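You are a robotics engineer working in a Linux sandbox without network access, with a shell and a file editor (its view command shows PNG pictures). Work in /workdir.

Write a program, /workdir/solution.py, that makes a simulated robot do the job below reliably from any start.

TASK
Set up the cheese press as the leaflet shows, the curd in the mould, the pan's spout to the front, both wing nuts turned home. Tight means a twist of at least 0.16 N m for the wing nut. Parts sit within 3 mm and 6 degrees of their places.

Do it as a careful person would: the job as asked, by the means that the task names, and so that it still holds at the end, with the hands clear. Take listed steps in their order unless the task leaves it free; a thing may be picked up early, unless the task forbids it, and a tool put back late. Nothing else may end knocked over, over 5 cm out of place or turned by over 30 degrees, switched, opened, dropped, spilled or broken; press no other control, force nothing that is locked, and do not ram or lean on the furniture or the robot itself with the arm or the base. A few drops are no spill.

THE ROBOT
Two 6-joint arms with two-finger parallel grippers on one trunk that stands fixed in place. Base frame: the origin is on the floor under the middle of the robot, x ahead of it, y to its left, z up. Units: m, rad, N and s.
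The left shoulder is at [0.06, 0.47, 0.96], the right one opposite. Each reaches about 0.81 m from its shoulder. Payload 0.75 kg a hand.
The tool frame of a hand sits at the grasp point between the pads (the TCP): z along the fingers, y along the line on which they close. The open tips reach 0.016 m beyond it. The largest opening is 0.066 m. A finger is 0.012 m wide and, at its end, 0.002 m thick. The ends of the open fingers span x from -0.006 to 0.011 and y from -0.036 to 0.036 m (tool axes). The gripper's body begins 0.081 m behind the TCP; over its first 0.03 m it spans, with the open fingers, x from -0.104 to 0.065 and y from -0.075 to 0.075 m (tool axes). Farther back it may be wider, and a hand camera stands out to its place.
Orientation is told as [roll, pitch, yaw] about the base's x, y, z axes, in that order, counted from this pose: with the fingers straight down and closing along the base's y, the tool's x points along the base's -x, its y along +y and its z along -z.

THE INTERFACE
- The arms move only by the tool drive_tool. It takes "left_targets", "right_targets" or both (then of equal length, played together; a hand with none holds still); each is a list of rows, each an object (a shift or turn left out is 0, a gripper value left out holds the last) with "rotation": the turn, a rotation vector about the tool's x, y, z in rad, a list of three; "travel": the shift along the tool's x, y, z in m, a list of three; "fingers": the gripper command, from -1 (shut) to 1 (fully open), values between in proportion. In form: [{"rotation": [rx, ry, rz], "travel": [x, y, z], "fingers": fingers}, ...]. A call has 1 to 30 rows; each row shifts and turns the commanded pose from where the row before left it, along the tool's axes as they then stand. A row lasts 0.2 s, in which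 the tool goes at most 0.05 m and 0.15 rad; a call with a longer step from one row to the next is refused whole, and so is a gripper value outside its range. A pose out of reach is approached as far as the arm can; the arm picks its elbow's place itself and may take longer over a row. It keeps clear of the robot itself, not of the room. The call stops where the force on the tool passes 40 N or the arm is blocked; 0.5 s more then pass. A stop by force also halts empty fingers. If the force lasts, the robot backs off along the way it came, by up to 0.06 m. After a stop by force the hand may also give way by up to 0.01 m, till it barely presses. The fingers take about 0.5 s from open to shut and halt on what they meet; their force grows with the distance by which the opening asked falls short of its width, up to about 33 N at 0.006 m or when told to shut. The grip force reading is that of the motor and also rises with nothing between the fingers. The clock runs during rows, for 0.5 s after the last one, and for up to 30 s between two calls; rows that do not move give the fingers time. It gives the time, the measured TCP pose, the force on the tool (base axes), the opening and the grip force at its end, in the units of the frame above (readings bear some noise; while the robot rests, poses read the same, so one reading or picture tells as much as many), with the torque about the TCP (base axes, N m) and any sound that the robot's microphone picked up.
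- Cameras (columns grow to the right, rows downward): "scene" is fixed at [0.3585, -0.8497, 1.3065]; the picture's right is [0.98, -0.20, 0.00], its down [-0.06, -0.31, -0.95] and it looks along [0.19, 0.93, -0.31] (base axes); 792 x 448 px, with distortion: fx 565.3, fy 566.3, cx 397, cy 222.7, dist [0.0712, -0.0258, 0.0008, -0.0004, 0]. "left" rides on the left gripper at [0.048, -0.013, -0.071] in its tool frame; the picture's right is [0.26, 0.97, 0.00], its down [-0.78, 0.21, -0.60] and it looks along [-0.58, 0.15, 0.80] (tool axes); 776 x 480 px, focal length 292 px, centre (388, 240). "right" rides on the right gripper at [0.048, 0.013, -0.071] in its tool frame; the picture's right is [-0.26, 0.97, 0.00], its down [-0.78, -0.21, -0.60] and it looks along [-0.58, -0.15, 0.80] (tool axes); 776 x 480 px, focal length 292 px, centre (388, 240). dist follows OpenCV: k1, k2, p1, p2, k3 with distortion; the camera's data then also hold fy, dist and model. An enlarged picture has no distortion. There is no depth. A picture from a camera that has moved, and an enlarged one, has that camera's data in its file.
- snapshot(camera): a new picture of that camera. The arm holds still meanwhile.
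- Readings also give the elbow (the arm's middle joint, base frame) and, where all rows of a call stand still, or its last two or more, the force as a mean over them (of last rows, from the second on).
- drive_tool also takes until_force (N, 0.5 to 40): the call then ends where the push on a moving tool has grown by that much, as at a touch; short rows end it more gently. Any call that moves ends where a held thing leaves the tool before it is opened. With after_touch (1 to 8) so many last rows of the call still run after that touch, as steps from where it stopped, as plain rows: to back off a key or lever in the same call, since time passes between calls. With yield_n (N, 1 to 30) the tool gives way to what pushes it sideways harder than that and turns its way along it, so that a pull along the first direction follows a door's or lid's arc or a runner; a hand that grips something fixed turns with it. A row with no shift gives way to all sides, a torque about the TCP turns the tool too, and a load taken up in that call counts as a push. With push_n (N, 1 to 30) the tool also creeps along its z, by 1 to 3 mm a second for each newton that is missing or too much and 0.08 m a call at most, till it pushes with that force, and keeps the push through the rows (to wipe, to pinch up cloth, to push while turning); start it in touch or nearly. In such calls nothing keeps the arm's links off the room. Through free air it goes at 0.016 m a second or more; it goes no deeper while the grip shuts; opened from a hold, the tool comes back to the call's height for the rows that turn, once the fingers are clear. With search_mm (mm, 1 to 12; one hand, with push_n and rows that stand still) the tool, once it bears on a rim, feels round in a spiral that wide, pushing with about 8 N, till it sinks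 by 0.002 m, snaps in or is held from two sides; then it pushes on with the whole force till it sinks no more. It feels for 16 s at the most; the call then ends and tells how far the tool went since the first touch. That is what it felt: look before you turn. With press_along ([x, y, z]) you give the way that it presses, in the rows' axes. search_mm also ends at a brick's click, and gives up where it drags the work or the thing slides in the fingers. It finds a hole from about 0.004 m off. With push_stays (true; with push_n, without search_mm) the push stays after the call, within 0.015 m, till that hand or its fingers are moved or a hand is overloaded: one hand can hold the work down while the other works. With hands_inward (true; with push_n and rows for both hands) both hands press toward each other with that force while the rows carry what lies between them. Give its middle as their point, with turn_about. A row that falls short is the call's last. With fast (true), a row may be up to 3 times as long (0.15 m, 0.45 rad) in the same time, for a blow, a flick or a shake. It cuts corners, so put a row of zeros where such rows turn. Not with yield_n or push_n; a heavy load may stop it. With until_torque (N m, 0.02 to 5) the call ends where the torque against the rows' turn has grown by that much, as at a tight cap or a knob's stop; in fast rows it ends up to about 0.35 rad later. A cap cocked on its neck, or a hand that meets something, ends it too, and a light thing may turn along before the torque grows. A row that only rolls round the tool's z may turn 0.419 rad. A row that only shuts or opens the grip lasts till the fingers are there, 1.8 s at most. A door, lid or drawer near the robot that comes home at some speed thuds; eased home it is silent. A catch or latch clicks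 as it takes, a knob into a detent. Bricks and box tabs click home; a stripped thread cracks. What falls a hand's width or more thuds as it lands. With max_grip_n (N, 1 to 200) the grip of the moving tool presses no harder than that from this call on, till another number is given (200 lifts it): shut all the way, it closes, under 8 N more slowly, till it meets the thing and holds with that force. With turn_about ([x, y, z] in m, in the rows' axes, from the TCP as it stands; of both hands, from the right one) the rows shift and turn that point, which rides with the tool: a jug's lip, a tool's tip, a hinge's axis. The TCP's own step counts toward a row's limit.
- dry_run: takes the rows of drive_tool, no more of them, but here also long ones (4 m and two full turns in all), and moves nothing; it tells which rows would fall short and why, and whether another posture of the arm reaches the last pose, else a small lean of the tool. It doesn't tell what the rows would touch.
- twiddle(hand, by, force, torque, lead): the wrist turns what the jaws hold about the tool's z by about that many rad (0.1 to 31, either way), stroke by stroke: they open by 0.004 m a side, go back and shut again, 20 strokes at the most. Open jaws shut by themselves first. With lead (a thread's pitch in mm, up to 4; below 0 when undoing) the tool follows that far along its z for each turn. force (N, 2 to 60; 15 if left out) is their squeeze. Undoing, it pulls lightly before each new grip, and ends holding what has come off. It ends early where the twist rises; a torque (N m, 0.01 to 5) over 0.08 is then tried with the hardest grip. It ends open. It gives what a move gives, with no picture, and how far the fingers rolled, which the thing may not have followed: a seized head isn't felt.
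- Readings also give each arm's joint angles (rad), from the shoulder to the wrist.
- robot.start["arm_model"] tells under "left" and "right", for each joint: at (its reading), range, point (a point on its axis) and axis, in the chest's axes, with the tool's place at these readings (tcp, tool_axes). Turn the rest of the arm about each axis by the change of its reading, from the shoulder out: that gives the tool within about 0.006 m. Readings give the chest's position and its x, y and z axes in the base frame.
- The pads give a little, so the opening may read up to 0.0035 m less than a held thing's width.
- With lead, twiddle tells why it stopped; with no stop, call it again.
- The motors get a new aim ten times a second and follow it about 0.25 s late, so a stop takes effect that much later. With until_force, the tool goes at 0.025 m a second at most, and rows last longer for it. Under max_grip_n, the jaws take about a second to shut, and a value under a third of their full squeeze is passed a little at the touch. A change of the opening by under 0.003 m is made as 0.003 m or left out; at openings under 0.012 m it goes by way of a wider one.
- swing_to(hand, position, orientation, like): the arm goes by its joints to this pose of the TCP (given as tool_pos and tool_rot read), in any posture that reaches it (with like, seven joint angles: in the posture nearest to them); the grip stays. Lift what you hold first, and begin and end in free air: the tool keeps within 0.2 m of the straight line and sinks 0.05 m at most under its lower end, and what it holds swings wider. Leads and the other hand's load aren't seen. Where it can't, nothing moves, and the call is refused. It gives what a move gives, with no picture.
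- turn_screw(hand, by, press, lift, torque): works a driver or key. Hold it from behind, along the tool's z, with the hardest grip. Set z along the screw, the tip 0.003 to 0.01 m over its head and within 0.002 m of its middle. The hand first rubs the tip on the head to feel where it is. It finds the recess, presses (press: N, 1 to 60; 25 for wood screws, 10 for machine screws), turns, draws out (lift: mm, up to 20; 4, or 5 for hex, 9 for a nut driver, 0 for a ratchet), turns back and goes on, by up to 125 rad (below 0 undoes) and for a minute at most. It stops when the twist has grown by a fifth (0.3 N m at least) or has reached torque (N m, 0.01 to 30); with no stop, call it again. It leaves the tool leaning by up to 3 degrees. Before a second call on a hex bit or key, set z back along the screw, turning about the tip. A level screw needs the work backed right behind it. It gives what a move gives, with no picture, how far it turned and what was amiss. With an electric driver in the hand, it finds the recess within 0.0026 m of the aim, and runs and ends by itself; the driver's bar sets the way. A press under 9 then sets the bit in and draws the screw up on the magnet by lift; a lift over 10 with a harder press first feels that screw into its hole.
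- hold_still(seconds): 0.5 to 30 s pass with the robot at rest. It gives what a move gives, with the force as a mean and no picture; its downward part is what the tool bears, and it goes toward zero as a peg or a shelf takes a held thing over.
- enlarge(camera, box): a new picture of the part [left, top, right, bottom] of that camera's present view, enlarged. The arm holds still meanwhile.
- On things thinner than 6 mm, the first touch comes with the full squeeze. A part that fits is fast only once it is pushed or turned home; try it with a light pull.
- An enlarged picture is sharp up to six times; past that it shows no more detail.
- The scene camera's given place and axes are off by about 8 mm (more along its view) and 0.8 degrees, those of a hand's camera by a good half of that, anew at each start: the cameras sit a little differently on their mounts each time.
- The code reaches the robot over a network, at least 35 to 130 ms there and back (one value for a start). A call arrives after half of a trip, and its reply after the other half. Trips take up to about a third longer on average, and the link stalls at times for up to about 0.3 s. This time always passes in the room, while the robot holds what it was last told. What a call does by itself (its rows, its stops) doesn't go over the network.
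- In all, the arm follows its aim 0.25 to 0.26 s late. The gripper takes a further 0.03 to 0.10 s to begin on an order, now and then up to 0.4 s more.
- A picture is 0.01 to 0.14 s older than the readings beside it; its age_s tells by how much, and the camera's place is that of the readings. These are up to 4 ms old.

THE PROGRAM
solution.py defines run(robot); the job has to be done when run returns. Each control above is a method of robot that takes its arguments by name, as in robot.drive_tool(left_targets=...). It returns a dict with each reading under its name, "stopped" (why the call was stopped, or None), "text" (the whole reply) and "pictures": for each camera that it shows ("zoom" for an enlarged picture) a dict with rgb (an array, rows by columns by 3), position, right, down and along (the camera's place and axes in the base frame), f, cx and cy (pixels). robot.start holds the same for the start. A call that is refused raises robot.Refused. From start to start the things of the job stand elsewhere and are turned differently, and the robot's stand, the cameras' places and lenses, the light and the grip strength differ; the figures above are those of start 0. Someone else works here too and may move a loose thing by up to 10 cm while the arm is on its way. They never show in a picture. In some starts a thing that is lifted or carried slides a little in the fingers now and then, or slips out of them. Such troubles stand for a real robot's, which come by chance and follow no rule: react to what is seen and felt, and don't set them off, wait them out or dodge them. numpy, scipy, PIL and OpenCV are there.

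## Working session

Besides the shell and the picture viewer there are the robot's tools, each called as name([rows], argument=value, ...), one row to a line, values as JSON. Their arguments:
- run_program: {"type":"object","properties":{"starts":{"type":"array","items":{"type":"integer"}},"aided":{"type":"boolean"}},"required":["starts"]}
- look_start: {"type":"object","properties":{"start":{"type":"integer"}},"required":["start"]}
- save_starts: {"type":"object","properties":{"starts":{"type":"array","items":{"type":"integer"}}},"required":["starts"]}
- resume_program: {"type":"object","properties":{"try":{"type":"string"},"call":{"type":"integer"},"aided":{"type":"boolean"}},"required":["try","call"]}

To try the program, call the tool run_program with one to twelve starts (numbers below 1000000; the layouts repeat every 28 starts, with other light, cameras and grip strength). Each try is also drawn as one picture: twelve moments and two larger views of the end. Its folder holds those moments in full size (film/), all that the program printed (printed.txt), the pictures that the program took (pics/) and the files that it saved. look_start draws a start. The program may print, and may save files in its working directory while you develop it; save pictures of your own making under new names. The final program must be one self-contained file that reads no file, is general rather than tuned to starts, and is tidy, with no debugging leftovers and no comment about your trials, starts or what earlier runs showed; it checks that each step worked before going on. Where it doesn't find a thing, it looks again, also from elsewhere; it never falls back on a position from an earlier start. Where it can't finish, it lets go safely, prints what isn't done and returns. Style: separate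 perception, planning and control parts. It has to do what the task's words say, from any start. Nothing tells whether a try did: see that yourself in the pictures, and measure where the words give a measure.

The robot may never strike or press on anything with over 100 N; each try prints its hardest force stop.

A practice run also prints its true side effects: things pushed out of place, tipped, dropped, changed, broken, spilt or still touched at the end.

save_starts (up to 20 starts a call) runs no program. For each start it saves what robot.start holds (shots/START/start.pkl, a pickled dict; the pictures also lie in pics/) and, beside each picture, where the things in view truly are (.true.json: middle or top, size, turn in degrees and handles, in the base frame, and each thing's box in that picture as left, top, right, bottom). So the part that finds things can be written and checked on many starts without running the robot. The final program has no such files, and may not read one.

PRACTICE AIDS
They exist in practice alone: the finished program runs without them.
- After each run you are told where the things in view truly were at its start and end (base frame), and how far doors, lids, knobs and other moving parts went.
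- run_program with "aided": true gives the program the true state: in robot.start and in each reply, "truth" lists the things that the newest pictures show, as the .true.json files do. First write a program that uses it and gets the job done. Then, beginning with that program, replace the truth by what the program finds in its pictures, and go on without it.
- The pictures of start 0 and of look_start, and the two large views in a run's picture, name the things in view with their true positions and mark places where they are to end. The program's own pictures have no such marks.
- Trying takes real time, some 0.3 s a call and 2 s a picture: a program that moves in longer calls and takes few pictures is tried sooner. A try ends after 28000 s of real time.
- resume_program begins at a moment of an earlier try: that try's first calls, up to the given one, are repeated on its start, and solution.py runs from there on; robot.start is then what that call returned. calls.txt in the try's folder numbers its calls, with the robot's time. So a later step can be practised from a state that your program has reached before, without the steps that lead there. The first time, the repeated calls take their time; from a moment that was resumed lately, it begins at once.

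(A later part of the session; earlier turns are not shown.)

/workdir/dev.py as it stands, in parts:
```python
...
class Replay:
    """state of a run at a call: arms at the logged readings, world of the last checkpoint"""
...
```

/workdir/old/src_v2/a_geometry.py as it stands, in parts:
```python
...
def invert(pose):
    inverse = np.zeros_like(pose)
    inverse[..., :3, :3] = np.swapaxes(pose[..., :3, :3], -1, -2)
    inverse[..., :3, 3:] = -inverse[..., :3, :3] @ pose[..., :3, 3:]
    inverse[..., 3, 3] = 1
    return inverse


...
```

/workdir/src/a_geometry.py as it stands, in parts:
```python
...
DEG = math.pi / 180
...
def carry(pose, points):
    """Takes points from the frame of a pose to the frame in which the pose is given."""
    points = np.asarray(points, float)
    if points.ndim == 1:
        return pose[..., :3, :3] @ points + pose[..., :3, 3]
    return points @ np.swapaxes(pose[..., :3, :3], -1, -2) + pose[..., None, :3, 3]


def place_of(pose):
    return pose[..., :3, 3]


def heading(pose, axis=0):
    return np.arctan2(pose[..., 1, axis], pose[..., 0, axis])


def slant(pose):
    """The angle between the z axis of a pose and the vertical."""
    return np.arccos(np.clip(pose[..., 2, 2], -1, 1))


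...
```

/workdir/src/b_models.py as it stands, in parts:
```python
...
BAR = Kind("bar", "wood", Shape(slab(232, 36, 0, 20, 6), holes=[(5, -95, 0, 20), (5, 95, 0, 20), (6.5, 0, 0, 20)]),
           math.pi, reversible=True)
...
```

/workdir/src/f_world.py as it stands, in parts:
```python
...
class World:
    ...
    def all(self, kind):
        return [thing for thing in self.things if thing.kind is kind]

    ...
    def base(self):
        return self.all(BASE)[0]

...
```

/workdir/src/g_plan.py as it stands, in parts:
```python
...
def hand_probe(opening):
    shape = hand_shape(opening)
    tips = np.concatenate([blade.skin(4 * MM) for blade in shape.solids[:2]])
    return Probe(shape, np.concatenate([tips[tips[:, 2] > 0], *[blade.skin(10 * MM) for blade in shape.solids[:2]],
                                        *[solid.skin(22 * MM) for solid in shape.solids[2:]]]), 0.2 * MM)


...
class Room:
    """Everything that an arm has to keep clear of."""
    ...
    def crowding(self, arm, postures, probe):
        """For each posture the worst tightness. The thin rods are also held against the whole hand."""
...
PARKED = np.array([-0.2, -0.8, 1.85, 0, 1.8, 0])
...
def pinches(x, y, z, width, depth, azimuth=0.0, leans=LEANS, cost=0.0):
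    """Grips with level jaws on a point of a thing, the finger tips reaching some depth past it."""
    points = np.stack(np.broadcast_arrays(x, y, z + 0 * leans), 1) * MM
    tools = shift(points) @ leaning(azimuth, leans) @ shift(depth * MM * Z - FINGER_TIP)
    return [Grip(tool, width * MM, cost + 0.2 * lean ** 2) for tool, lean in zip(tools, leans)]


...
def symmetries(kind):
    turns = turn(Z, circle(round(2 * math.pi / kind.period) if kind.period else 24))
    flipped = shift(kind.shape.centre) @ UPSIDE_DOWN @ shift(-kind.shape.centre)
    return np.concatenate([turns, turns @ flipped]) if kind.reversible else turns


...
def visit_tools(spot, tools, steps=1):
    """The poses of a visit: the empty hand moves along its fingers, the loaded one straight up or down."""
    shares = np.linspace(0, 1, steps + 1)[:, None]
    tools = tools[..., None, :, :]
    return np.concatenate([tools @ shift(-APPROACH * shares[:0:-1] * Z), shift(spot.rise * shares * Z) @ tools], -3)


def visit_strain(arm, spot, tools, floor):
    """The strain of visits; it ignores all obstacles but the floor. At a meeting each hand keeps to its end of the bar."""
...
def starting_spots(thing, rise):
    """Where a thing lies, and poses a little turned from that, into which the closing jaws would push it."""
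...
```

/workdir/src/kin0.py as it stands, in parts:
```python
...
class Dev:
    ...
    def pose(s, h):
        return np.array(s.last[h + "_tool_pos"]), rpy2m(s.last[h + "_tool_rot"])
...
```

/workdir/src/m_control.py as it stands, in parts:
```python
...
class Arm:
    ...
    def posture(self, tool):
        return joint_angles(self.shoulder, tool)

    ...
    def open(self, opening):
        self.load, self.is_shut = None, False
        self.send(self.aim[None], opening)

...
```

```bash
cd /workdir && cat src/o_insertion.py; cat dev.py | head -60
```

```text
class Insertion:
    """Lines a held part up with its guide, lowers it and lets it go. Heights count from the part's seat."""

    def __init__(self, worker, step, visit):
        self.worker, self.world, self.step, self.visit = worker, worker.world, step, visit
        self.arm, self.load, self.part = visit.arm, visit.arm.load, visit.arm.load.thing
        spot = invert(step.place(self.world)) @ visit.spot.pose
        self.release, self.entry = place_of(spot)[2], (step.entry - step.height) * MM
        self.above = self.entry + 16 * MM
        self.on_seat = shift(-self.release * Z) @ spot @ visit.grip.tool @ self.load.pose
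        self.planned, self.sightings = self.load.pose, []

    def wanted(self, height):
        return self.step.place(self.world) @ shift(height * Z) @ self.on_seat

    def tool_at(self, height):
        return self.wanted(height) @ invert(self.load.pose)

    def off_by(self, height):
        return self.part.corners - carry(self.wanted(height), self.part.kind.shape.corners)

    def has_slid(self):
        """Whether the part is held so differently that the hand's place has to be planned anew."""
        change = difference(invert(self.planned), invert(self.load.pose))
        return norm(change[:3]) > 5 * MM or norm(change[3:]) > 8 * DEG

    def look(self, points):
        """Measures the held part; returns a picture of some points, in which the part hides what lies behind it."""
        self.part.pose = self.arm.tool @ self.load.pose
        shot = self.arm.close_up(np.r_[self.part.corners, points])
        self.worker.check_load(self.arm, shot)
        return shot.behind(self.part.body)

    def approach(self):
        """Measures the press from two places, as one picture tells distances poorly, and takes the part over its guide."""
        world, worker, arm = self.world, self.worker, self.arm
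        scene, pitches, self.sightings = self.step.landmarks(world), [0], []
        if self.step.on_rod:
            scene = np.r_[scene, *[part.corners[::1 + len(part.corners) // 6] for part in world.stack]]
            pitches = np.array([-40, -20, 0, 20]) * DEG
        for posture in plan_sightings(worker.room(arm), arm, self.tool_at(self.above), scene, pitches):
            worker.travel(arm, posture)
            self.sightings.append(self.look(scene))
        if not measure_press(world, self.sightings, doubt(1.5, 0.7, 0, 0.8), 8):
            raise Lost(world.base)
        if not self.has_slid():
            worker.travel(arm, arm.posture(self.tool_at(self.above)))

    def sight_guide(self):
        """Measures the guide, above all its place across the view from where the hand now is."""
        world, step, marks = self.world, self.step, self.step.landmarks(self.world)
        shots = [shot for shot in [*self.sightings, self.look(marks)] if shot.shows(marks).mean() > 0.3]
        if shots and step.guide is not BASE:
            measure_thing(world, shots[-2:], world.part(step.guide), doubt(0.7, 0.5, 0, 0), 2)
        elif shots:
            measure_press(world, [*self.sightings, shots[-1]], doubt(1, 0.5, 0, 0.5), 3)
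            if step.x:
                measure_rod_end(world, shots[-1], step.x * MM)

    def line_up(self, aside):
        for _ in range(3):
            self.arm.settle(shift(aside) @ self.tool_at(self.entry + (7 if self.part.kind is SPRING else 4) * MM))
            self.sight_guide()
            if norm((self.off_by(self.entry) - aside).mean(0)[:2]) < 0.8 * MM:
                break

    def is_down(self, height):
        off, kind = self.off_by(height), self.part.kind
        return ((off[:, 2].max() if kind is BAR else off[:, 2].mean()) < 4.5 * MM
                and norm(off.mean(0)[:2]) < (9 if kind is SPRING else 7) * MM)

    def is_threaded(self):
        """Whether the bar has both rods in its holes. It is then never lifted, as it could jam and take the press along."""
        return self.part.kind is BAR and self.is_down(self.entry - 8 * MM)

    def sinks(self, height, speed, aside=0 * Z):
        if self.off_by(height)[:, 2].max() > MM:
            self.arm.glide(shift(aside) @ self.tool_at(height if height > MM else -0.5 * MM), speed)
            self.worker.check_load(self.arm)
        return self.is_down(height)

    def feels_way(self, height):
        self.arm.feel_down()
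        self.worker.check_load(self.arm)
        return self.is_down(height)

    def slide_down(self):
        """Takes the threaded bar down in short steps, which keep it level."""
        for _ in range(5):
            height = max(self.off_by(0)[:, 2].mean() - 0.025, self.release)
            if not self.sinks(height, 0.03) and self.off_by(height)[:, 2].mean() > 8 * MM:
                self.feels_way(height)
            if height == self.release:
                break

    def goes_in(self, aside):
        """Lowers the part onto its guide; if it bears on a rod's end, the hand feels round for the hole.

        A part that leaves the fingers on the way counts as let go.
        """
        depth = max(self.entry - (9 if self.part.kind is BAR else 11) * MM, self.release)
        try:
            if not self.is_threaded():
                self.line_up(aside)
                if not (self.sinks(depth, 0.02, aside) or self.step.on_rod and not self.has_slid() and self.feels_way(depth)):
                    return False
            if self.part.kind is not BAR:
                return self.sinks(self.release, 0.04)
            self.slide_down()
            return True
        except Trouble:
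            self.part.pose = self.arm.tool @ self.load.pose
            return self.is_threaded() or not self.arm.grips(self.load.width)

    def draw_out(self):
        if self.part.kind is BAR:
            with contextlib.suppress(Trouble):
                self.arm.glide(self.tool_at(self.off_by(0)[:, 2].max()), 0.02)
                self.part.pose = self.arm.tool @ self.load.pose
        self.arm.glide(shift(max(0, self.above - self.off_by(0)[:, 2].min()) * Z) @ self.arm.tool, 0.04)

    def lower(self):
        """Tries the guide's middle twice, then places round it; false if the part has slid in the fingers.

        Feeling round on a rod in vain may drag the press along, so it is then measured anew.
        """
        if self.is_threaded():
            return self.goes_in(0 * Z)
        for attempt, bearing in enumerate(CHANCE.uniform(0, 2 * math.pi) + 2 * math.pi / 3 * np.arange(5)):
            if attempt == 0 or self.step.on_rod:
                self.approach()
            if self.has_slid():
                return False
            if self.goes_in((3.5 if self.step.on_rod else 1.5) * MM * turn(Z, bearing)[:3, 0] * (attempt > 1)):
                return True
            self.draw_out()
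            if self.has_slid():
                return False
            if attempt == 1 and self.part.kind is SPRING:
                break
        self.world.missed_grips.append(self.tool_at(self.release))
        self.worker.set_aside(self.part)
        raise Trouble(f"the {self.part.kind.name} does not go in")

    def sits_right(self, seat):
        """The bar rocks on the pusher, so the height of what it carries is left open."""
        off, kind = difference(seat, self.part.pose), self.part.kind
        return (norm(off[:2]) < (8 if kind is CURD else 4.5) * MM and norm(off[3:5]) < (8 if self.step.on_rod else 5) * DEG
                and abs(off[2]) < (13 if kind in (SPRING, WASHER) else 4.5) * MM)

    def check_seat(self):
        """Looks at the part that was let go, and in case of doubt also from elsewhere."""
        part, seat = self.part, self.wanted(0)
        scene = np.r_[part.corners, part.corners + min(self.entry, 0.025) * Z]
        for sides in ((), (-0.6, 0.6)):
            shots = [self.worker.look_at(scene, np.array([-0.5, side, 1]), 0.16) for side in sides]
            part.pose = seat
            seen = measure_on_guide(self.world, shots or [self.arm.close_up(scene, 1.3)], part, self.entry)
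            if seen and self.sits_right(seat):
                part.pose = seat @ nudge(difference(seat, part.pose) * [1, 1, 0, 0, 0, 1])
                if self.visit.spot.final:
                    self.world.seated[self.step] = part
                return
        raise Trouble(f"the {part.kind.name} does not sit right") if seen else Lost(part)

    def run(self):
        """Seats the part, unless it has slid in the fingers."""
        if self.lower():
            self.part.pose = self.wanted(0)
            self.worker.let_go(self.arm, self.visit.grip.opening)
            self.check_seat()
import json, glob, pickle, os, sys, time
from PIL import Image
for _f in sorted(glob.glob('/workdir/src/[a-z]_*.py')): exec(compile(open(_f).read(), _f, 'exec'))
np.set_printoptions(precision=2,suppress=True,linewidth=200)
from sheet import sheet
def picture(f):
    c=json.load(open(f.replace('.png','.json')))
    c={k:(np.array(v) if isinstance(v,list) else v) for k,v in c.items()}
    c['rgb']=np.array(Image.open(f).convert('RGB')); return c
def rawpose(c):
    T=shift(c['position']); u,s,vt=np.linalg.svd(np.stack([c['right'],c['down'],c['along']],1)); T[:3,:3]=u@vt; return T
def draw(view,bodies,scale=1,crop=None,step=None,col=(255,0,255),others=()):
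    im=cv2.resize(view.rgb,None,fx=scale,fy=scale,interpolation=cv2.INTER_CUBIC)
    for i,(s,T) in enumerate(bodies):
        P,_=visible_edges(view,s,T,[b for j,b in enumerate(bodies) if j!=i]+list(others),step or s.radius/30)
        for u in (view.project(P)[0]+.5)*scale-.5: cv2.circle(im,(int(u[0]*16),int(u[1]*16)),12,col,-1,cv2.LINE_AA,4)
    if crop is not None:
        x0,y0,x1,y1=(np.array(crop)*scale).astype(int); im=im[max(0,y0):y1,max(0,x0):x1]
    return im
def measure(make,par,views,poses,spread,reaches=(2,1,.6,.4,.4,.4),fixed=(),sig=3.0,tool_fit=True):
    """fit shape parameters (mm) and one pose per view"""
    par=dict(par); names=[k for k in par if k not in fixed]; poses=[p.copy() for p in poses]; p0=dict(par); tot=np.zeros((len(views),6))
    for reach in reaches:
        rows=[];nv=len(views)
        for i,v in enumerate(views):
            s=(make(i,**par)); T=poses[i]; eye=carry(invert(T),v.eye); step=s.radius/50
            P,D=s.edges(eye,step); Pw=carry(T,P); m=v.shows(Pw,[(s,T)]); piv=shift(carry(T,s.centre))
            tr=trace_edges(v,Pw[m],D[m]@T[:3,:3].T,piv,reach*MM)
            G=np.zeros((m.sum(),len(names)+6*nv)); G[:,len(names)+6*i:len(names)+6*i+6]=tr.gain
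            for j,k in enumerate(names):
                for e in (1e-3,-1e-3,1e-4):
                    P2=make(i,**{**par,k:par[k]+e}).edges(eye,step)[0]
                    if P2.shape==P.shape and abs(P2-P).max()<1e-4: G[:,j]=(((P2-P)[m]@T[:3,:3].T)*tr.gain[:,:3]).sum(1)/e; break
                else: print('no jac',k)
            tr.gain=G; rows.append(vars(tr).values())
        tr=EdgeTrace(*joined(rows)); sp=np.r_[[sig]*len(names),np.tile(spread,nv)]; st=np.zeros(len(sp))
        cur=np.r_[[par[k]-p0[k] for k in names],tot.ravel()]
        for tol in (3,2.5,2,1.5,1.2):
            o,t=matched_edges(tr,st,tol); W=tr.gain.T*t*.3
            H=W@tr.gain+np.diag(sp**-2.); st=np.linalg.solve(H,W@o-cur/sp**2)
        for j,k in enumerate(names): par[k]+=st[j]
        for i in range(nv):
            piv=shift(carry(poses[i],make(i,**par).centre)); d=st[len(names)+6*i:][:6]; tot[i]+=d; poses[i]=piv@nudge(d)@invert(piv)@poses[i]
    sd=np.sqrt(np.diag(np.linalg.inv(H)))
    print(' '.join(f'{k}={par[k]:.2f}({sd[j]:.2f})' for j,k in enumerate(names)),'support %.2f'%t.mean())
    return par,poses
class FakeRobot:
    def __init__(s,start): s.start=pickle.load(open(f'/workdir/shots/{start%28}/start.pkl','rb'))
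def truth_of(start): return json.load(open(f'/workdir/shots/{start%28}/pics/000_scene.true.json'))['things']
def load_survey(run,n=16,cal=True):
    start=int(run.split('start')[-1]); rb=FakeRobot(start); arms={s:Arm(rb,s) for s in ('right','left')}
    fs=[f for f in sorted(glob.glob(f'/workdir/runs/{run}/pics/*.png')) if not f.split('/')[-1].startswith('000') and f[:-4].endswith(('left','right'))][:n]
    shots=[Shot(picture(f),arms[f[:-4].split('_')[-1]]) for f in fs]
    cf=f'/workdir/runs/{run}/cal.pkl'; h=None
    if cal:
        if not os.path.exists(cf):
            for a in arms.values(): calibrate_camera(a,[s for s in shots if s.arm is a])
            for s in shots: s.calibrate()
            h=calibrate_joints(list(arms.values()),shots)[0]
            pickle.dump((h,{k:(a.offsets,a.mount) for k,a in arms.items()}),open(cf,'wb'))
```

```bash
cd /workdir && cat > t125.py <<'E'
exec(open('dev.py').read())
R=Replay('038_start107',301); W=R.world
for a in R.arms: a.reading=PARKED*a.mirror
th=W.all(BAR)[0]; print(th.centre,heading(th.pose)/DEG,slant(th.pose)/DEG, th.pose[:3,:3]); print('base',place_of(W.base.pose),heading(W.base.pose)/DEG)
print('in base frame',carry(invert(W.base.pose),th.corners)*1000)
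room=Room(W,R.arms,[th])
print('front',W.front)
for x in (-105,-90,-60,-30,0,30,60,90,105):
  best=[]
  for spot in starting_spots(th,.03):
    for arm in R.arms:
      for g in pinches(x,0,14,36,6):
        var=symmetries(BAR)@g.tool; c=visit_strain(arm,spot,spot.pose@var,W.height)
        for i in np.flatnonzero(np.isfinite(c)):
            q=arm.posture(visit_tools(spot,spot.pose@var[i],3)); T=spot.pose@var[i]
            best.append((float(max(room.crowding(arm,q[:4],hand_probe(g.opening)).max(),room.crowding(arm,q[3:],hand_probe(g.width)).max())),arm.side,round(c[i],1),T[:3,2].round(2),place_of(T).round(3)))
  best.sort(key=lambda b:b[0]); print(x,best[:2])
E
python3 t125.py; grep -n "BAR\b" src/b_models.py src/h_press.py src/f_world.py src/e_search.py | cut -c1-200
```

```text
[ 0.37 -0.18  0.93] 173.09558284052113 14.146858247544227 [[-0.99 -0.13 -0.01]
 [ 0.12 -0.96  0.24]
 [-0.04  0.24  0.97]]
base [ 0.41 -0.07  0.91] -0.4931299911075861
in base frame [[  81.54 -113.26   10.85]
 [  81.3  -108.38   30.25]
 [  78.71 -136.38   16.64]
 [  78.46 -131.5    36.03]
 [-148.82  -87.38    1.43]
 [-149.06  -82.5    20.83]
 [-151.65 -110.5     7.22]
 [-151.9  -105.61   26.61]
 [  81.1  -110.28   10.1 ]
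 [  80.85 -105.4    29.49]
 [  77.55 -139.18   17.33]
 [  77.31 -134.3    36.72]
 [-147.67  -84.58    0.74]
 [-147.91  -79.7    20.14]
 [-151.21 -113.48    7.97]
 [-151.45 -108.59   27.37]
 [  79.18 -107.92    9.48]
 [  78.93 -103.04   28.87]
 [  75.11 -141.05   17.77]
 [  74.87 -136.17   37.16]
 [-145.23  -82.71    0.3 ]
 [-145.47  -77.82   19.7 ]
 [-149.29 -115.84    8.59]
 [-149.53 -110.95   27.98]
 [  76.29 -106.81    9.16]
 [  76.05 -101.93   28.56]
 [  72.04 -141.49   17.84]
 [  71.8  -136.61   37.23]
 [-142.15  -82.27    0.23]
 [-142.4   -77.38   19.62]
 [-146.4  -116.95    8.91]
 [-146.65 -112.06   28.3 ]]
front 0.278
-105 [(0.272957291670273, 'right', np.float64(0.1), array([ 0.67, -0.11, -0.74]), array([ 0.26, -0.17,  0.94])), (0.3294186026336823, 'right', np.float64(0.1), array([ 0.53, -0.09, -0.84]), array([ 0.26, -0.17,  0.94]))]
-90 [(0.5028429829823942, 'right', np.float64(1.5), array([-0.31,  0.  , -0.95]), array([ 0.46, -0.19,  0.95])), (0.5199997225719545, 'right', np.float64(0.3), array([-0.14, -0.02, -0.99]), array([ 0.46, -0.19,  0.95]))]
-60 [(0.770724838963195, 'right', np.float64(2.3), array([-0.46,  0.03, -0.89]), array([ 0.43, -0.19,  0.95])), (0.8167986241006104, 'right', np.float64(0.4), array([-0.31,  0.  , -0.95]), array([ 0.43, -0.19,  0.95]))]
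-30 [(2.095063099280447, 'right', np.float64(0.1), array([-0.31,  0.  , -0.95]), array([ 0.4 , -0.19,  0.95])), (2.1596874970559052, 'right', np.float64(0.4), array([-0.46,  0.03, -0.89]), array([ 0.4 , -0.19,  0.95]))]
0 [(6.723923970505871, 'right', np.float64(0.0), array([-0.31,  0.  , -0.95]), array([ 0.38, -0.18,  0.95])), (8.837238488730623, 'right', np.float64(0.1), array([-0.31,  0.  , -0.95]), array([ 0.37, -0.18,  0.95]))]
30 [(2.29388136762642, 'right', np.float64(0.0), array([-0.14, -0.02, -0.99]), array([ 0.4 , -0.19,  0.95])), (2.338556426577889, 'right', np.float64(0.0), array([ 0.37, -0.08, -0.92]), array([ 0.4 , -0.19,  0.95]))]
60 [(0.7539240509701316, 'right', np.float64(0.4), array([-0.31,  0.  , -0.95]), array([ 0.44, -0.19,  0.95])), (1.387002608076327, 'right', np.float64(0.0), array([-0.14, -0.02, -0.99]), array([ 0.43, -0.19,  0.95]))]
90 [(0.5107012714577275, 'right', np.float64(0.3), array([-0.14, -0.02, -0.99]), array([ 0.46, -0.19,  0.95])), (0.5275564301949615, 'right', np.float64(2.0), array([-0.31,  0.  , -0.95]), array([ 0.47, -0.2 ,  0.95]))]
105 [(0.2785888176336568, 'right', np.float64(0.0), array([ 0.53, -0.09, -0.84]), array([ 0.26, -0.17,  0.94])), (0.33449393497618374, 'right', np.float64(0.1), array([ 0.37, -0.08, -0.92]), array([ 0.26, -0.17,  0.94]))]
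src/b_models.py:95:BAR = Kind("bar", "wood", Shape(slab(232, 36, 0, 20, 6), holes=[(5, -95, 0, 20), (5, 95, 0, 20), (6.5, 0, 0, 20)]),
src/h_press.py:55:         Step(BAR, BASE, 0, 151.5, 235, (0, 30)),
src/h_press.py:131:        taking = np.minimum(taking, LEG_COST * (2 if kind is BAR else 1)) + [grip.cost for grip in grips]
src/f_world.py:312:    if support < max(SEEN, 0.9 * load.support) or shape is BAR.shape:
```

View /workdir/runs/038_start107/fit402.jpg

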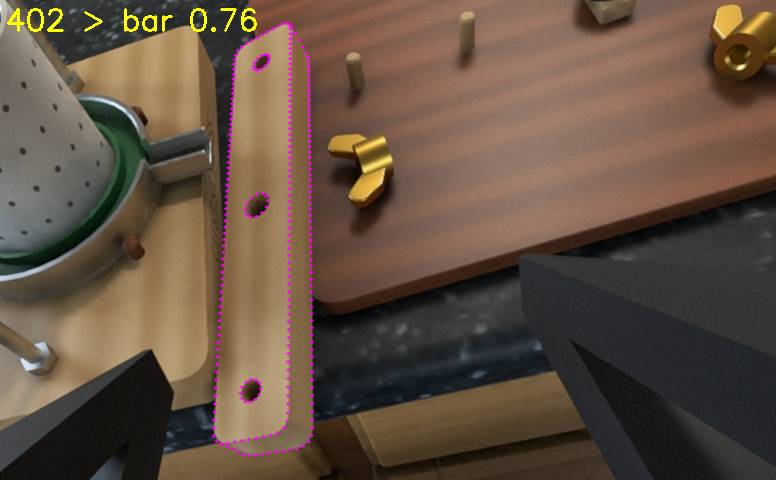

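```bash
cd /workdir && cat src/h_press.py; cat src/m_control.py
```

```text
# ---- The press: its steps, the strokes that turn a nut, and a place for it within reach ----

@dataclass(eq=False)
class Step:
    """A part's seat on the base, in millimetres: how high it sits, at what height it meets its guide,
    between what heights over its seat it is let go, and how far it may be set off the guide's middle."""
    kind: Kind
    guide: Kind
    x: float
    height: float
    entry: float
    drops: tuple
    play: float = 0.0

    @property
    def seat(self):
        return shift(np.array([self.x, 0, self.height]) * MM)

    @property
    def on_rod(self):
        return self.entry * MM > BAR_TOP

    def place(self, world):
        """The seat as it now stands."""
        seat = world.base.pose @ self.seat
        for step, guide in world.seated.items():
            if step.kind is self.guide:
                offset = (place_of(guide.pose) - place_of(seat)) * [1, 1, 0]
                seat = shift(offset * max(0, 1 - self.play * MM / max(norm(offset), 1e-9))) @ seat
        return seat

    def landmarks(self, world):
        """Points of the press that show where the part has to go."""
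        if self.on_rod:
            rods = [self.x * MM] if self.x else [-ROD_X, ROD_X]
            return carry(world.base.pose, [(x, 0, ROD_TOP - down) for x in rods for down in (0, 0.01, 0.022)])
        if self.guide is BASE:
            return carry(world.base.pose, [solid.at for solid in (*RODS, *PEGS)])
        ring = along_ring(self.kind.shape.high[0] * 1.15, (self.entry - self.height) * MM * Z, 1)[0]
        return carry(self.place(world), ring)

    def goals(self, seat):
        """Where the part may be let go. The grid may also wait there, turned wrongly, for another grip."""
        yaws = circle(24)[:12] if self.kind is NUT else circle(24) if self.kind is GRID else [0]
        spots = [(drop, yaw, self.kind is NUT or yaw == 0) for drop in range(self.drops[0], self.drops[1] + 1, 5) for yaw in yaws]
        return [Spot(shift(drop * MM * Z) @ seat @ turn(Z, yaw), (self.entry + 16 - self.height - drop) * MM,
                     drop / 15 + 3 * (not final), final) for drop, yaw, final in spots if final or not drop]


STEPS = [Step(PAN, BASE, 0, 28, 37.5, (0, 0)), Step(GRID, PAN, 0, 31.5, 46, (0, 5), 0.5),
         Step(MOULD, GRID, 0, 36.5, 46, (0, 0), 1), Step(CURD, MOULD, 0, 36.5, 111.5, (38, 48), 1),
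         Step(FOLLOWER, MOULD, 0, 91.5, 111.5, (0, 5)), Step(PUSHER, FOLLOWER, 0, 101.5, 119.5, (0, 5)),
         Step(BAR, BASE, 0, 151.5, 235, (0, 30)),
         *[Step(kind, BASE, x, height, 235, (0, drop)) for kind, height, drop in
           ((SPRING, 171.5, 25), (WASHER, 211.5, 10), (NUT, 226, 0)) for x in (-95, 95)]]

BEARINGS = circle(36)
STROKE_LEANS = np.array([-75, -60, -45, -30, 15, 30, 45, 55, 65, 75, 85]) * DEG
STROKE_OPENING, NUT_HUB, NUT_SPAN = 62 * MM, 18 * MM, 46 * MM
HUB_HEIGHT, WING_HEIGHT, NUT_TRAVEL, PITCH = 10.5 * MM, 18.5 * MM, 9.5 * MM, 1.25 * MM


def stroke_tools(point, bearing, lean):
    """Tool poses with the finger tips at a point of a nut's axis."""
    return shift(point) @ leaning(bearing, lean + 0 * bearing) @ shift(4 * MM * Z - FINGER_TIP)


@dataclass
class Strokes:
    """The arm that turns a nut and its lean; the bearing round which its strokes begin and that at which they end."""
    arm: "Arm"
    lean: float
    middle: float
    last: float

    def grip(self, pose):
        """The point, the bearing and the width at which the nut is gripped next."""
        first = self.middle + wrap(heading(pose) - self.middle, math.pi / 2)
        if abs(wrap(first - heading(pose), math.pi)) < 45 * DEG:
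            return place_of(pose) + HUB_HEIGHT * Z, first, NUT_HUB
        return place_of(pose) + WING_HEIGHT * Z, first, NUT_SPAN


def stroke_strains(arm, seats, room=None, span=11):
    """The strain of strokes over a span of bearings, for each lean and each bearing at which they may end."""
    def postures_at(height):
        points = place_of(seats)[..., None, None, :] + height * Z
        return arm.posture(stroke_tools(points, BEARINGS, STROKE_LEANS[:, None]))

    postures = postures_at(WING_HEIGHT)
    costs = strain(postures)
    if room and np.isfinite(costs).any():
        lowest = postures_at(HUB_HEIGHT - NUT_TRAVEL)[np.isfinite(costs)]
        costs[np.isfinite(costs)] += ramp(room.crowding(arm, lowest, hand_probe(STROKE_OPENING)), 0.4, 0.9)
    window = (np.arange(len(BEARINGS))[:, None] + np.arange(span + 1)) % len(BEARINGS)
    jumps = abs(np.roll(postures, -1, -2) - postures).max(-1)[..., window[:, :-1]].max(-1)
    return np.where(jumps < 0.8, (costs[..., window].max(-1) + costs[..., window].mean(-1)) / 2, np.inf)


def plan_strokes(room, arms, seat, wings=None):
    """Long strokes that run a nut down, or, given the heading of its wings, short ones that begin at their tips."""
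    span, middle = (11, 60 * DEG) if wings is None else (3, 25 * DEG)
    costs = np.array([stroke_strains(arm, seat, room, span) for arm in arms])
    if wings is not None:
        costs[..., abs(wrap(wings + math.pi / 2 - BEARINGS - middle, math.pi)) > 5.1 * DEG] = np.inf
    if np.isinf(costs).all():
        raise NoWay("no arm can turn the nut")
    arm, lean, bearing = np.unravel_index(costs.argmin(), costs.shape)
    return Strokes(arms[arm], STROKE_LEANS[lean], BEARINGS[bearing] + middle, BEARINGS[bearing])


def step_costs(world, arms, step, thing, poses):
    """How hard a step is with the base at each of some poses."""
    model = World(0.0)
    model.things = [Thing(BASE, HOME)] + [Thing(done.kind, done.seat) for done in STEPS[:STEPS.index(step)]]
    room, kind = Room(model, []), step.kind
    goal = max(step.goals(step.seat), key=lambda goal: place_of(goal.pose)[2])
    grips = [grip for grip in grips_for(kind) if grip.tool[2, 2] < -0.45]
    variants = (circle_of(kind) @ np.array([grip.tool for grip in grips])[:, None]).reshape(-1, 4, 4)
    family = np.arange(len(variants)) // len(circle_of(kind))
    chosen = np.random.default_rng(0).permutation(len(variants))[:150 if kind is not GRID else None]
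    probe = hand_probe(grips[0].opening)
    chosen = chosen[[(room.distance(carry(goal.pose @ variant, probe.points)) > probe.margins(probe.points)).all()
                     for variant in variants[chosen]]]
    costs = []
    for arm in arms:
        taking = np.array([visit_strain(arm, Spot(thing.pose), thing.pose @ symmetries(kind) @ grip.tool, world.height).min()
                           for grip in grips])
        taking = np.minimum(taking, LEG_COST * (2 if kind is BAR else 1)) + [grip.cost for grip in grips]
        tools = poses[:, None] @ goal.pose @ variants[chosen]
        costs.append((visit_strain(arm, goal, tools, world.height) + taking[family[chosen]]).min(1))
    return np.min(costs, 0)


def circle_of(kind):
    return turn(Z, circle(12)) if kind is NUT or not kind.period else symmetries(kind)[:round(2 * math.pi / kind.period)]


def base_gap(world, poses, things):
    """How far the plinth stays from the counter's edge, the backdrop and some things."""
    rim = carry(poses, PLINTH_RIM)
    flat = rim.reshape(-1, 3)
    things = [thing for thing in things if norm(thing.centre - place_of(world.base.pose)) < thing.kind.shape.radius + 0.3]
    gaps = [flat[:, 0] - world.front + 0.022, world.room_behind(flat)] + [thing.distance(flat) for thing in things]
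    return np.min(gaps, 0).reshape(rim.shape[:-1]).min(-1)


def misplacement(poses, goal):
    """How far poses of the base are from a goal; turns count much, as they are best made while there is room."""
    ends = np.outer([-0.16, 0.16], X)
    return np.sqrt(np.square(carry(poses, ends) - carry(goal, ends)).sum(-1).mean(-1))


def plan_workplace(world, arms):
    """The pose of the base between the boards at which the steps are easiest, counting the way there."""
    base = world.base
    dx, dy, yaw = combinations(np.arange(-12, 2) * 0.02, np.arange(-5, 6) * 0.02, np.arange(-6, 7) * 15 * DEG)
    poses = shift(place_of(base.pose) + np.stack([dx, dy, 0 * dx], 1)) @ turn(Z, heading(base.pose) + yaw)
    stay = (dx == 0) & (dy == 0) & (yaw == 0)
    poses = poses[stay | (base_gap(world, poses, world.all(BOARD)) > 0.022)]
    way = misplacement(poses, base.pose)
    costs = 2 * (way > 0.005) + 25 * way
    for step in STEPS[-2:]:
        costs += 3 * np.min([stroke_strains(arm, poses @ step.seat).min((1, 2)) for arm in arms], 0).clip(0, 20)
    best = np.argsort(costs)[:300]
    poses, costs = poses[best], costs[best]
    for step in STEPS:
        costs += step_costs(world, arms, step, world.all(step.kind)[-(step.x > 0)], poses).clip(0, 60)
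    return poses[costs.argmin()]


def swept_by_base(start, goal):
    """Room that the plinth may need on its way."""
    return [(PLINTH_ROOM, start @ nudge(share * difference(start, goal))) for share in np.linspace(0, 1, 6)]


DRAG_INERTIA = 0.12 ** 2 + ROD_X ** 2
DRAG_LAG, ROD_OPENING = 6 * MM, 36 * MM


@functools.cache
def rod_grips(rod):
    """Tool poses at the foot of a rod that the hand gets to without touching the base."""
    tools = np.array([grip.tool for z in (55, 70) for grip in pinches(0, 0, z, 7.6, 6, leans=LEANS[abs(LEANS) < 1.4])])
    tools = (shift(rod * X) @ turn(Z, circle(24))[:, None] @ tools).reshape(-1, 4, 4)
    probe, ways = hand_probe(ROD_OPENING), visit_tools(Spot(HOME, 0), tools, 2)[:, :3]
    model = World(0.0)
    model.things = [Thing(BASE, HOME)]
    room = Room(model, [])
    return tools[[(0.7 * room.distance(carry(way, probe.points)) > probe.margins(probe.points)).all() for way in ways]]


def dragged(pose, rod, travels):
    """The poses through which the base slides when it is pulled by a rod."""
    poses = [np.tile(pose, (len(travels), 1, 1))]
    for _ in range(8):
        point, step = carry(poses[-1], rod * X), travels / 8
        spin = np.cross(point - place_of(poses[-1]), step)[:, 2] / DRAG_INERTIA
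        poses.append(shift(point + step) @ turn(Z, spin) @ shift(-point) @ poses[-1])
    return np.stack(poses, 1)


@dataclass
class Pull:
    """An arm's grip on a rod, given in the frame of the base, and the way that it pulls."""
    arm: "Arm"
    rod: float
    grip: np.ndarray
    travel: np.ndarray


def plan_pull(world, arms, goal):
    """The pull that brings the base nearest to a goal; None if none helps."""
    base, spot, probe = world.base, Spot(world.base.pose, 0), hand_probe(ROD_OPENING)
    others, before = [thing for thing in world.things if thing is not base], Room(world, arms)
    bearing, length = combinations(circle(36), [0.012, 0.02, 0.03, 0.045, 0.06, 0.08, 0.1])
    travels, options = turn(Z, bearing)[:, :3, 0] * length[:, None], []
    for rod in (-ROD_X, ROD_X):
        poses = dragged(base.pose, rod, travels)
        gaps = base_gap(world, poses, others)
        safe = (gaps >= np.minimum(gaps[:, :1], 0.006 + 0.1 * length[:, None]) - MM).all(1)
        options += [(left, rod, travel, end) for left, travel, end in
                    zip(misplacement(poses[safe, -1], goal), travels[safe], poses[safe, -1])]
    for left, rod, travel, end in sorted(options, key=lambda option: option[0])[:60]:
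        if left > misplacement(base.pose, goal) - 0.003:
            break
        tools = shift([0 * travel, travel])[:, None] @ base.pose @ rod_grips(rod)
        costs = np.array([visit_strain(arm, spot, tools, world.height).max(0) for arm in arms]) + 30 * rod_grips(rod)[:, 2, 3]
        after = Room(world.with_pose(base, end), arms)
        for rank in np.argsort(costs, None)[:min(15, np.isfinite(costs).sum())]:
            side, index = np.unravel_index(rank, costs.shape)
            first, last = postures = arms[side].posture(visit_tools(spot, tools[:, index], 2)[:, :3])
            if (np.isfinite(strain_along(postures[:, 2])) and before.crowding(arms[side], first, probe).max() < 0.8
                    and after.crowding(arms[side], last, probe).max() < 0.8):
                return Pull(arms[side], rod, rod_grips(rod)[index], travel)
    return None


# ======================================================================================
# CONTROL
# ======================================================================================

class Stopped(Trouble):
    """The robot ended a move early."""


class Arm:
    """One arm with its calibration. A posture holds the joint angles at which a flawless arm has its tool in the same place."""

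    FRICTION = np.array([2.8, 2.2, 7.8, 0.8, 2.0, 1.8]) * 1e-3
    FRICTION_BY_LOAD = np.array([0, 0.67, 0, 0.3, 0.7, 0])
    FINGERS_DOWN = turn(Y, math.pi)

    def __init__(self, robot, side):
        self.robot, self.side = robot, side
        self.mirror = np.array([-1, 1, 1, -1, 1, -1] if side == "left" else [1] * 6)
        self.shoulder = np.array(robot.start["chest position"]) + [0.06, -0.47 * self.mirror[0], 0]
        self.flaws, self.mount, self.told_mount = np.zeros((6, 6)), CAMERA_MOUNT[side], CAMERA_MOUNT[side]
        self.trim, self.load, self.is_shut = np.zeros(6), None, False
        self.note(robot.start)
        self.forget_aim()

    def forget_aim(self):
        """The motors' aim is tracked from step to step; it is trusted for some calls after an absolute move."""
        self.aim, self.trusted_calls = self.reading, 0

    def note(self, reply):
        tool = shift(reply[f"{self.side}_tool_pos"]) @ self.FINGERS_DOWN
        tool[:3, :3] = Rotation.from_euler("xyz", reply[f"{self.side}_tool_rot"]).as_matrix() @ tool[:3, :3]
        coarse = np.delete(reply[f"{self.side}_joint angles"], 2) * self.mirror
        fine = joint_angles(self.shoulder, tool)
        self.reading = fine if np.all(abs(fine - coarse) < 0.01) else coarse
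        self.opening = reply[f"{self.side}_width"]

    def offsets(self, readings):
        """What has to be added to joint readings to get postures."""
        usual = (self.flaws[:, 3:] * JOINT_AXES).sum(1)
        rest = wrap(self.posture(flawed_tool_pose(self.shoulder, readings, self.flaws)) - readings - usual)
        return usual + np.where((abs(rest) < 0.3).all(-1, keepdims=True), rest, 0)

    def readings(self, postures):
        readings = postures
        for _ in range(3):
            readings = postures - self.offsets(readings)
        return readings

    @property
    def q(self):
        return self.reading + self.offsets(self.reading)

    @property
    def tool(self):
        return tool_pose(self.shoulder, self.q)

    @property
    def bodies(self):
        _, fore, _, tool = link_poses(self.shoulder, self.q)
        return [(hand_shape(self.opening), tool), (FOREARM_BODY, fore)]

    def posture(self, tool):
        return joint_angles(self.shoulder, tool)

    def sag(self, q):
        """How far gravity pulls each joint from its aim."""
        upper, fore, wrist, tool = link_poses(self.shoulder, q)
        hand, arm = tool[..., :3, 2], fore[..., :3, 2]
        levers = [0 * hand, 2.5 * hand + 8.3 * arm + 15.3 * upper[..., :3, :3] @ unit(UPPER_ARM),
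                  1.1 * hand + 8.7 * arm, 9.8 * hand, 3.8 * hand, -1.7 * tool[..., :3, 0]]
        axes = [0 * hand, upper[..., :3, 1], upper[..., :3, 1], arm, wrist[..., :3, 1], hand]
        return 1e-3 * np.stack([(np.cross(lever, -Z) * axis).sum(-1) for lever, axis in zip(levers, axes)], -1)

    def swing(self, q):
        """An absolute move through free air, after which the motors' aim is known."""
        aim = self.readings(q) - self.sag(q)
        tool = tool_pose(self.shoulder, aim)
        turned = Rotation.from_matrix((tool @ self.FINGERS_DOWN)[:3, :3]).as_euler("xyz")
        with contextlib.suppress(self.robot.Refused):
            self.note(self.robot.swing_to(hand=self.side, position=place_of(tool).tolist(), orientation=turned.tolist(),
                                          like=np.insert(aim * self.mirror, 2, 0).tolist()))
            self.aim, self.trusted_calls = aim, 30

    def anchor(self):
        if self.trusted_calls <= 0:
            self.swing(self.q)

    def drive(self, rows, **options):
        try:
            reply = self.robot.drive_tool(**{f"{self.side}_targets": rows}, **options)
        except self.robot.Refused as refusal:
            raise Trouble(f"a move was refused: {refusal}") from refusal
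        self.note(reply)
        self.trusted_calls -= 1
        return reply

    def paced(self, path, speed):
        """Postures along a path, one for each row, easing in and out."""
        tools = tool_pose(self.shoulder, path)
        steps = difference(tools[:-1], tools[1:])
        rows = np.maximum(norm(steps[:, :3], axis=1) / (0.2 * speed), norm(steps[:, 3:], axis=1) / min(0.28, 1.4 * speed))
        rows = np.r_[0, np.cumsum(np.maximum(rows, abs(np.diff(path, axis=0)).max(1) / 0.3) + 1e-9)]
        count = math.ceil(rows[-1]) + (2 if rows[-1] > 1 else 0)
        pace = np.minimum(np.minimum(np.arange(1, count + 1) / 2, np.arange(count, 0, -1) / 3), 1)
        marks = np.cumsum(pace) / pace.sum() * rows[-1]
        return np.stack([np.interp(marks, rows, column) for column in path.T], 1)

    def aims(self, postures):
        """The aims that take the arm through postures: each joint is led by its sag and its friction."""
        last, way, ways = self.q, np.zeros(6), []
        for q in postures:
            moving = abs(q - last) > 7e-4
            way, last = np.where(moving, np.sign(q - last), way), np.where(moving, q, last)
            ways.append(way)
        sag = self.sag(postures)
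        return self.readings(postures) - sag + self.trim + np.array(ways) * (self.FRICTION + self.FRICTION_BY_LOAD * abs(sag))

    def send(self, aims, fingers=None, **options):
        """Plays joint aims as rows; raises Stopped where the robot ends them early."""
        for first in range(0, len(aims), 30):
            chunk = np.concatenate([[self.aim], aims[first:first + 30]])
            tools = tool_pose(self.shoulder, chunk)
            steps = difference(tools[:-1], tools[1:])
            rows = [{"travel": step[:3].tolist(), "rotation": step[3:].tolist()} for step in steps]
            if fingers is not None:
                rows[0]["fingers"] = float(np.clip(2 * fingers / FULL_OPENING - 1, -1, 1))
            if norm(steps[:, :3], axis=1).max() > 0.049 or norm(steps[:, 3:], axis=1).max() > 0.149:
                options["fast"] = True
            reply, self.aim = self.drive(rows, **options), chunk[-1]
            if reply["stopped"] or "out of reach" in reply["text"]:
                self.forget_aim()
                raise Stopped(f"the {self.side} arm was stopped: {reply['stopped'] or 'out of reach'}")

    def follow(self, legs, speed, rest=0, **options):
        """Goes along chains of postures, slowing down between them, and rests for some rows."""
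        if np.isnan(np.concatenate(legs)).any():
            raise Trouble(f"the {self.side} arm does not reach there")
        starts = [self.q] + [leg[-1] for leg in legs]
        aims = self.aims(np.concatenate([self.paced(np.r_[[start], leg], speed) for start, leg in zip(starts, legs)]))
        self.send(np.concatenate([aims, aims[-1:].repeat(rest, 0)]), **options)

    def go(self, postures, speed=0.26):
        """Goes from posture to posture by even turns of the joints."""
        self.anchor()
        self.trim = np.zeros(6)
        self.follow([np.linspace(a, b, 12)[1:] for a, b in itertools.pairwise([self.q, *postures])], speed, rest=1)

    def glide(self, tool, speed=0.08):
        """Moves the tool along a straight line."""
        step = difference(self.tool, tool)
        shares = np.linspace(0, 1, 2 + int(norm(step[:3]) / 0.01 + norm(step[3:]) / 0.05))[1:]
        path = self.posture(self.tool @ nudge(shares[:, None] * step))
        if not abs(np.diff(np.r_[[self.q], path], axis=0)).max() < 0.6:
            raise Trouble(f"the {self.side} arm does not reach there")
        self.follow([path], speed, rest=1)

    def settle(self, tool, tolerance=0.8 * MM):
        """Glides to a pose in free air and makes up for what the arm falls short; its height matters least."""
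        for _ in range(4):
            self.glide(tool)
            self.trim += 0.4 * (self.posture(tool) - self.q).clip(-0.008, 0.008)
            if norm((place_of(self.tool) - place_of(tool)) * [1, 1, 0.6]) < tolerance:
                break

    def feel_down(self):
        """Feels round in a spiral until the held thing sinks, and presses it on down."""
        lower = self.aim + self.posture(shift(-MM * Z) @ self.tool) - self.q
        down = unit(difference(*tool_pose(self.shoulder, np.array([self.aim, lower])))[:3])
        self.drive([{"travel": [0, 0, 0]}] * 3, push_n=3, search_mm=5, press_along=down.tolist())
        self.forget_aim()
        self.anchor()

    def relax(self):
        """Stops pulling or pushing."""
        self.send((self.reading - self.sag(self.q))[None].repeat(2, 0))

    def open(self, opening):
        self.load, self.is_shut = None, False
        self.send(self.aim[None], opening)

    def shut(self, force=200, rest=0):
        self.is_shut = True
        self.send(self.aim[None].repeat(1 + rest, 0), 0, max_grip_n=force)

    def grips(self, width):
        """Whether the opening is that of a thing so wide, which may give a little."""
        return max(0.25 * MM, 0.85 * width - 4 * MM) < self.opening < width + 5 * MM

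    def snapshot(self):
        return Shot(self.robot.snapshot(camera=self.side)["pictures"][self.side], self)

    def close_up(self, points, margin=1.15):
        """An enlarged picture round the given points."""
        pixels = blank_view(self.tool @ self.mount).project(points)[0].clip(0, PICTURE_SIZE)
        size = PICTURE_SIZE * np.clip((np.ptp(pixels, axis=0) / PICTURE_SIZE).max() * margin + 0.04, 1 / 6, 1)
        corner = ((pixels.min(0) + pixels.max(0) - size) / 2).clip(0, PICTURE_SIZE - size)
        window = np.r_[corner, corner + size].round().astype(int).tolist()
        return Shot(self.robot.enlarge(camera=self.side, box=window)["pictures"]["zoom"], self)
```

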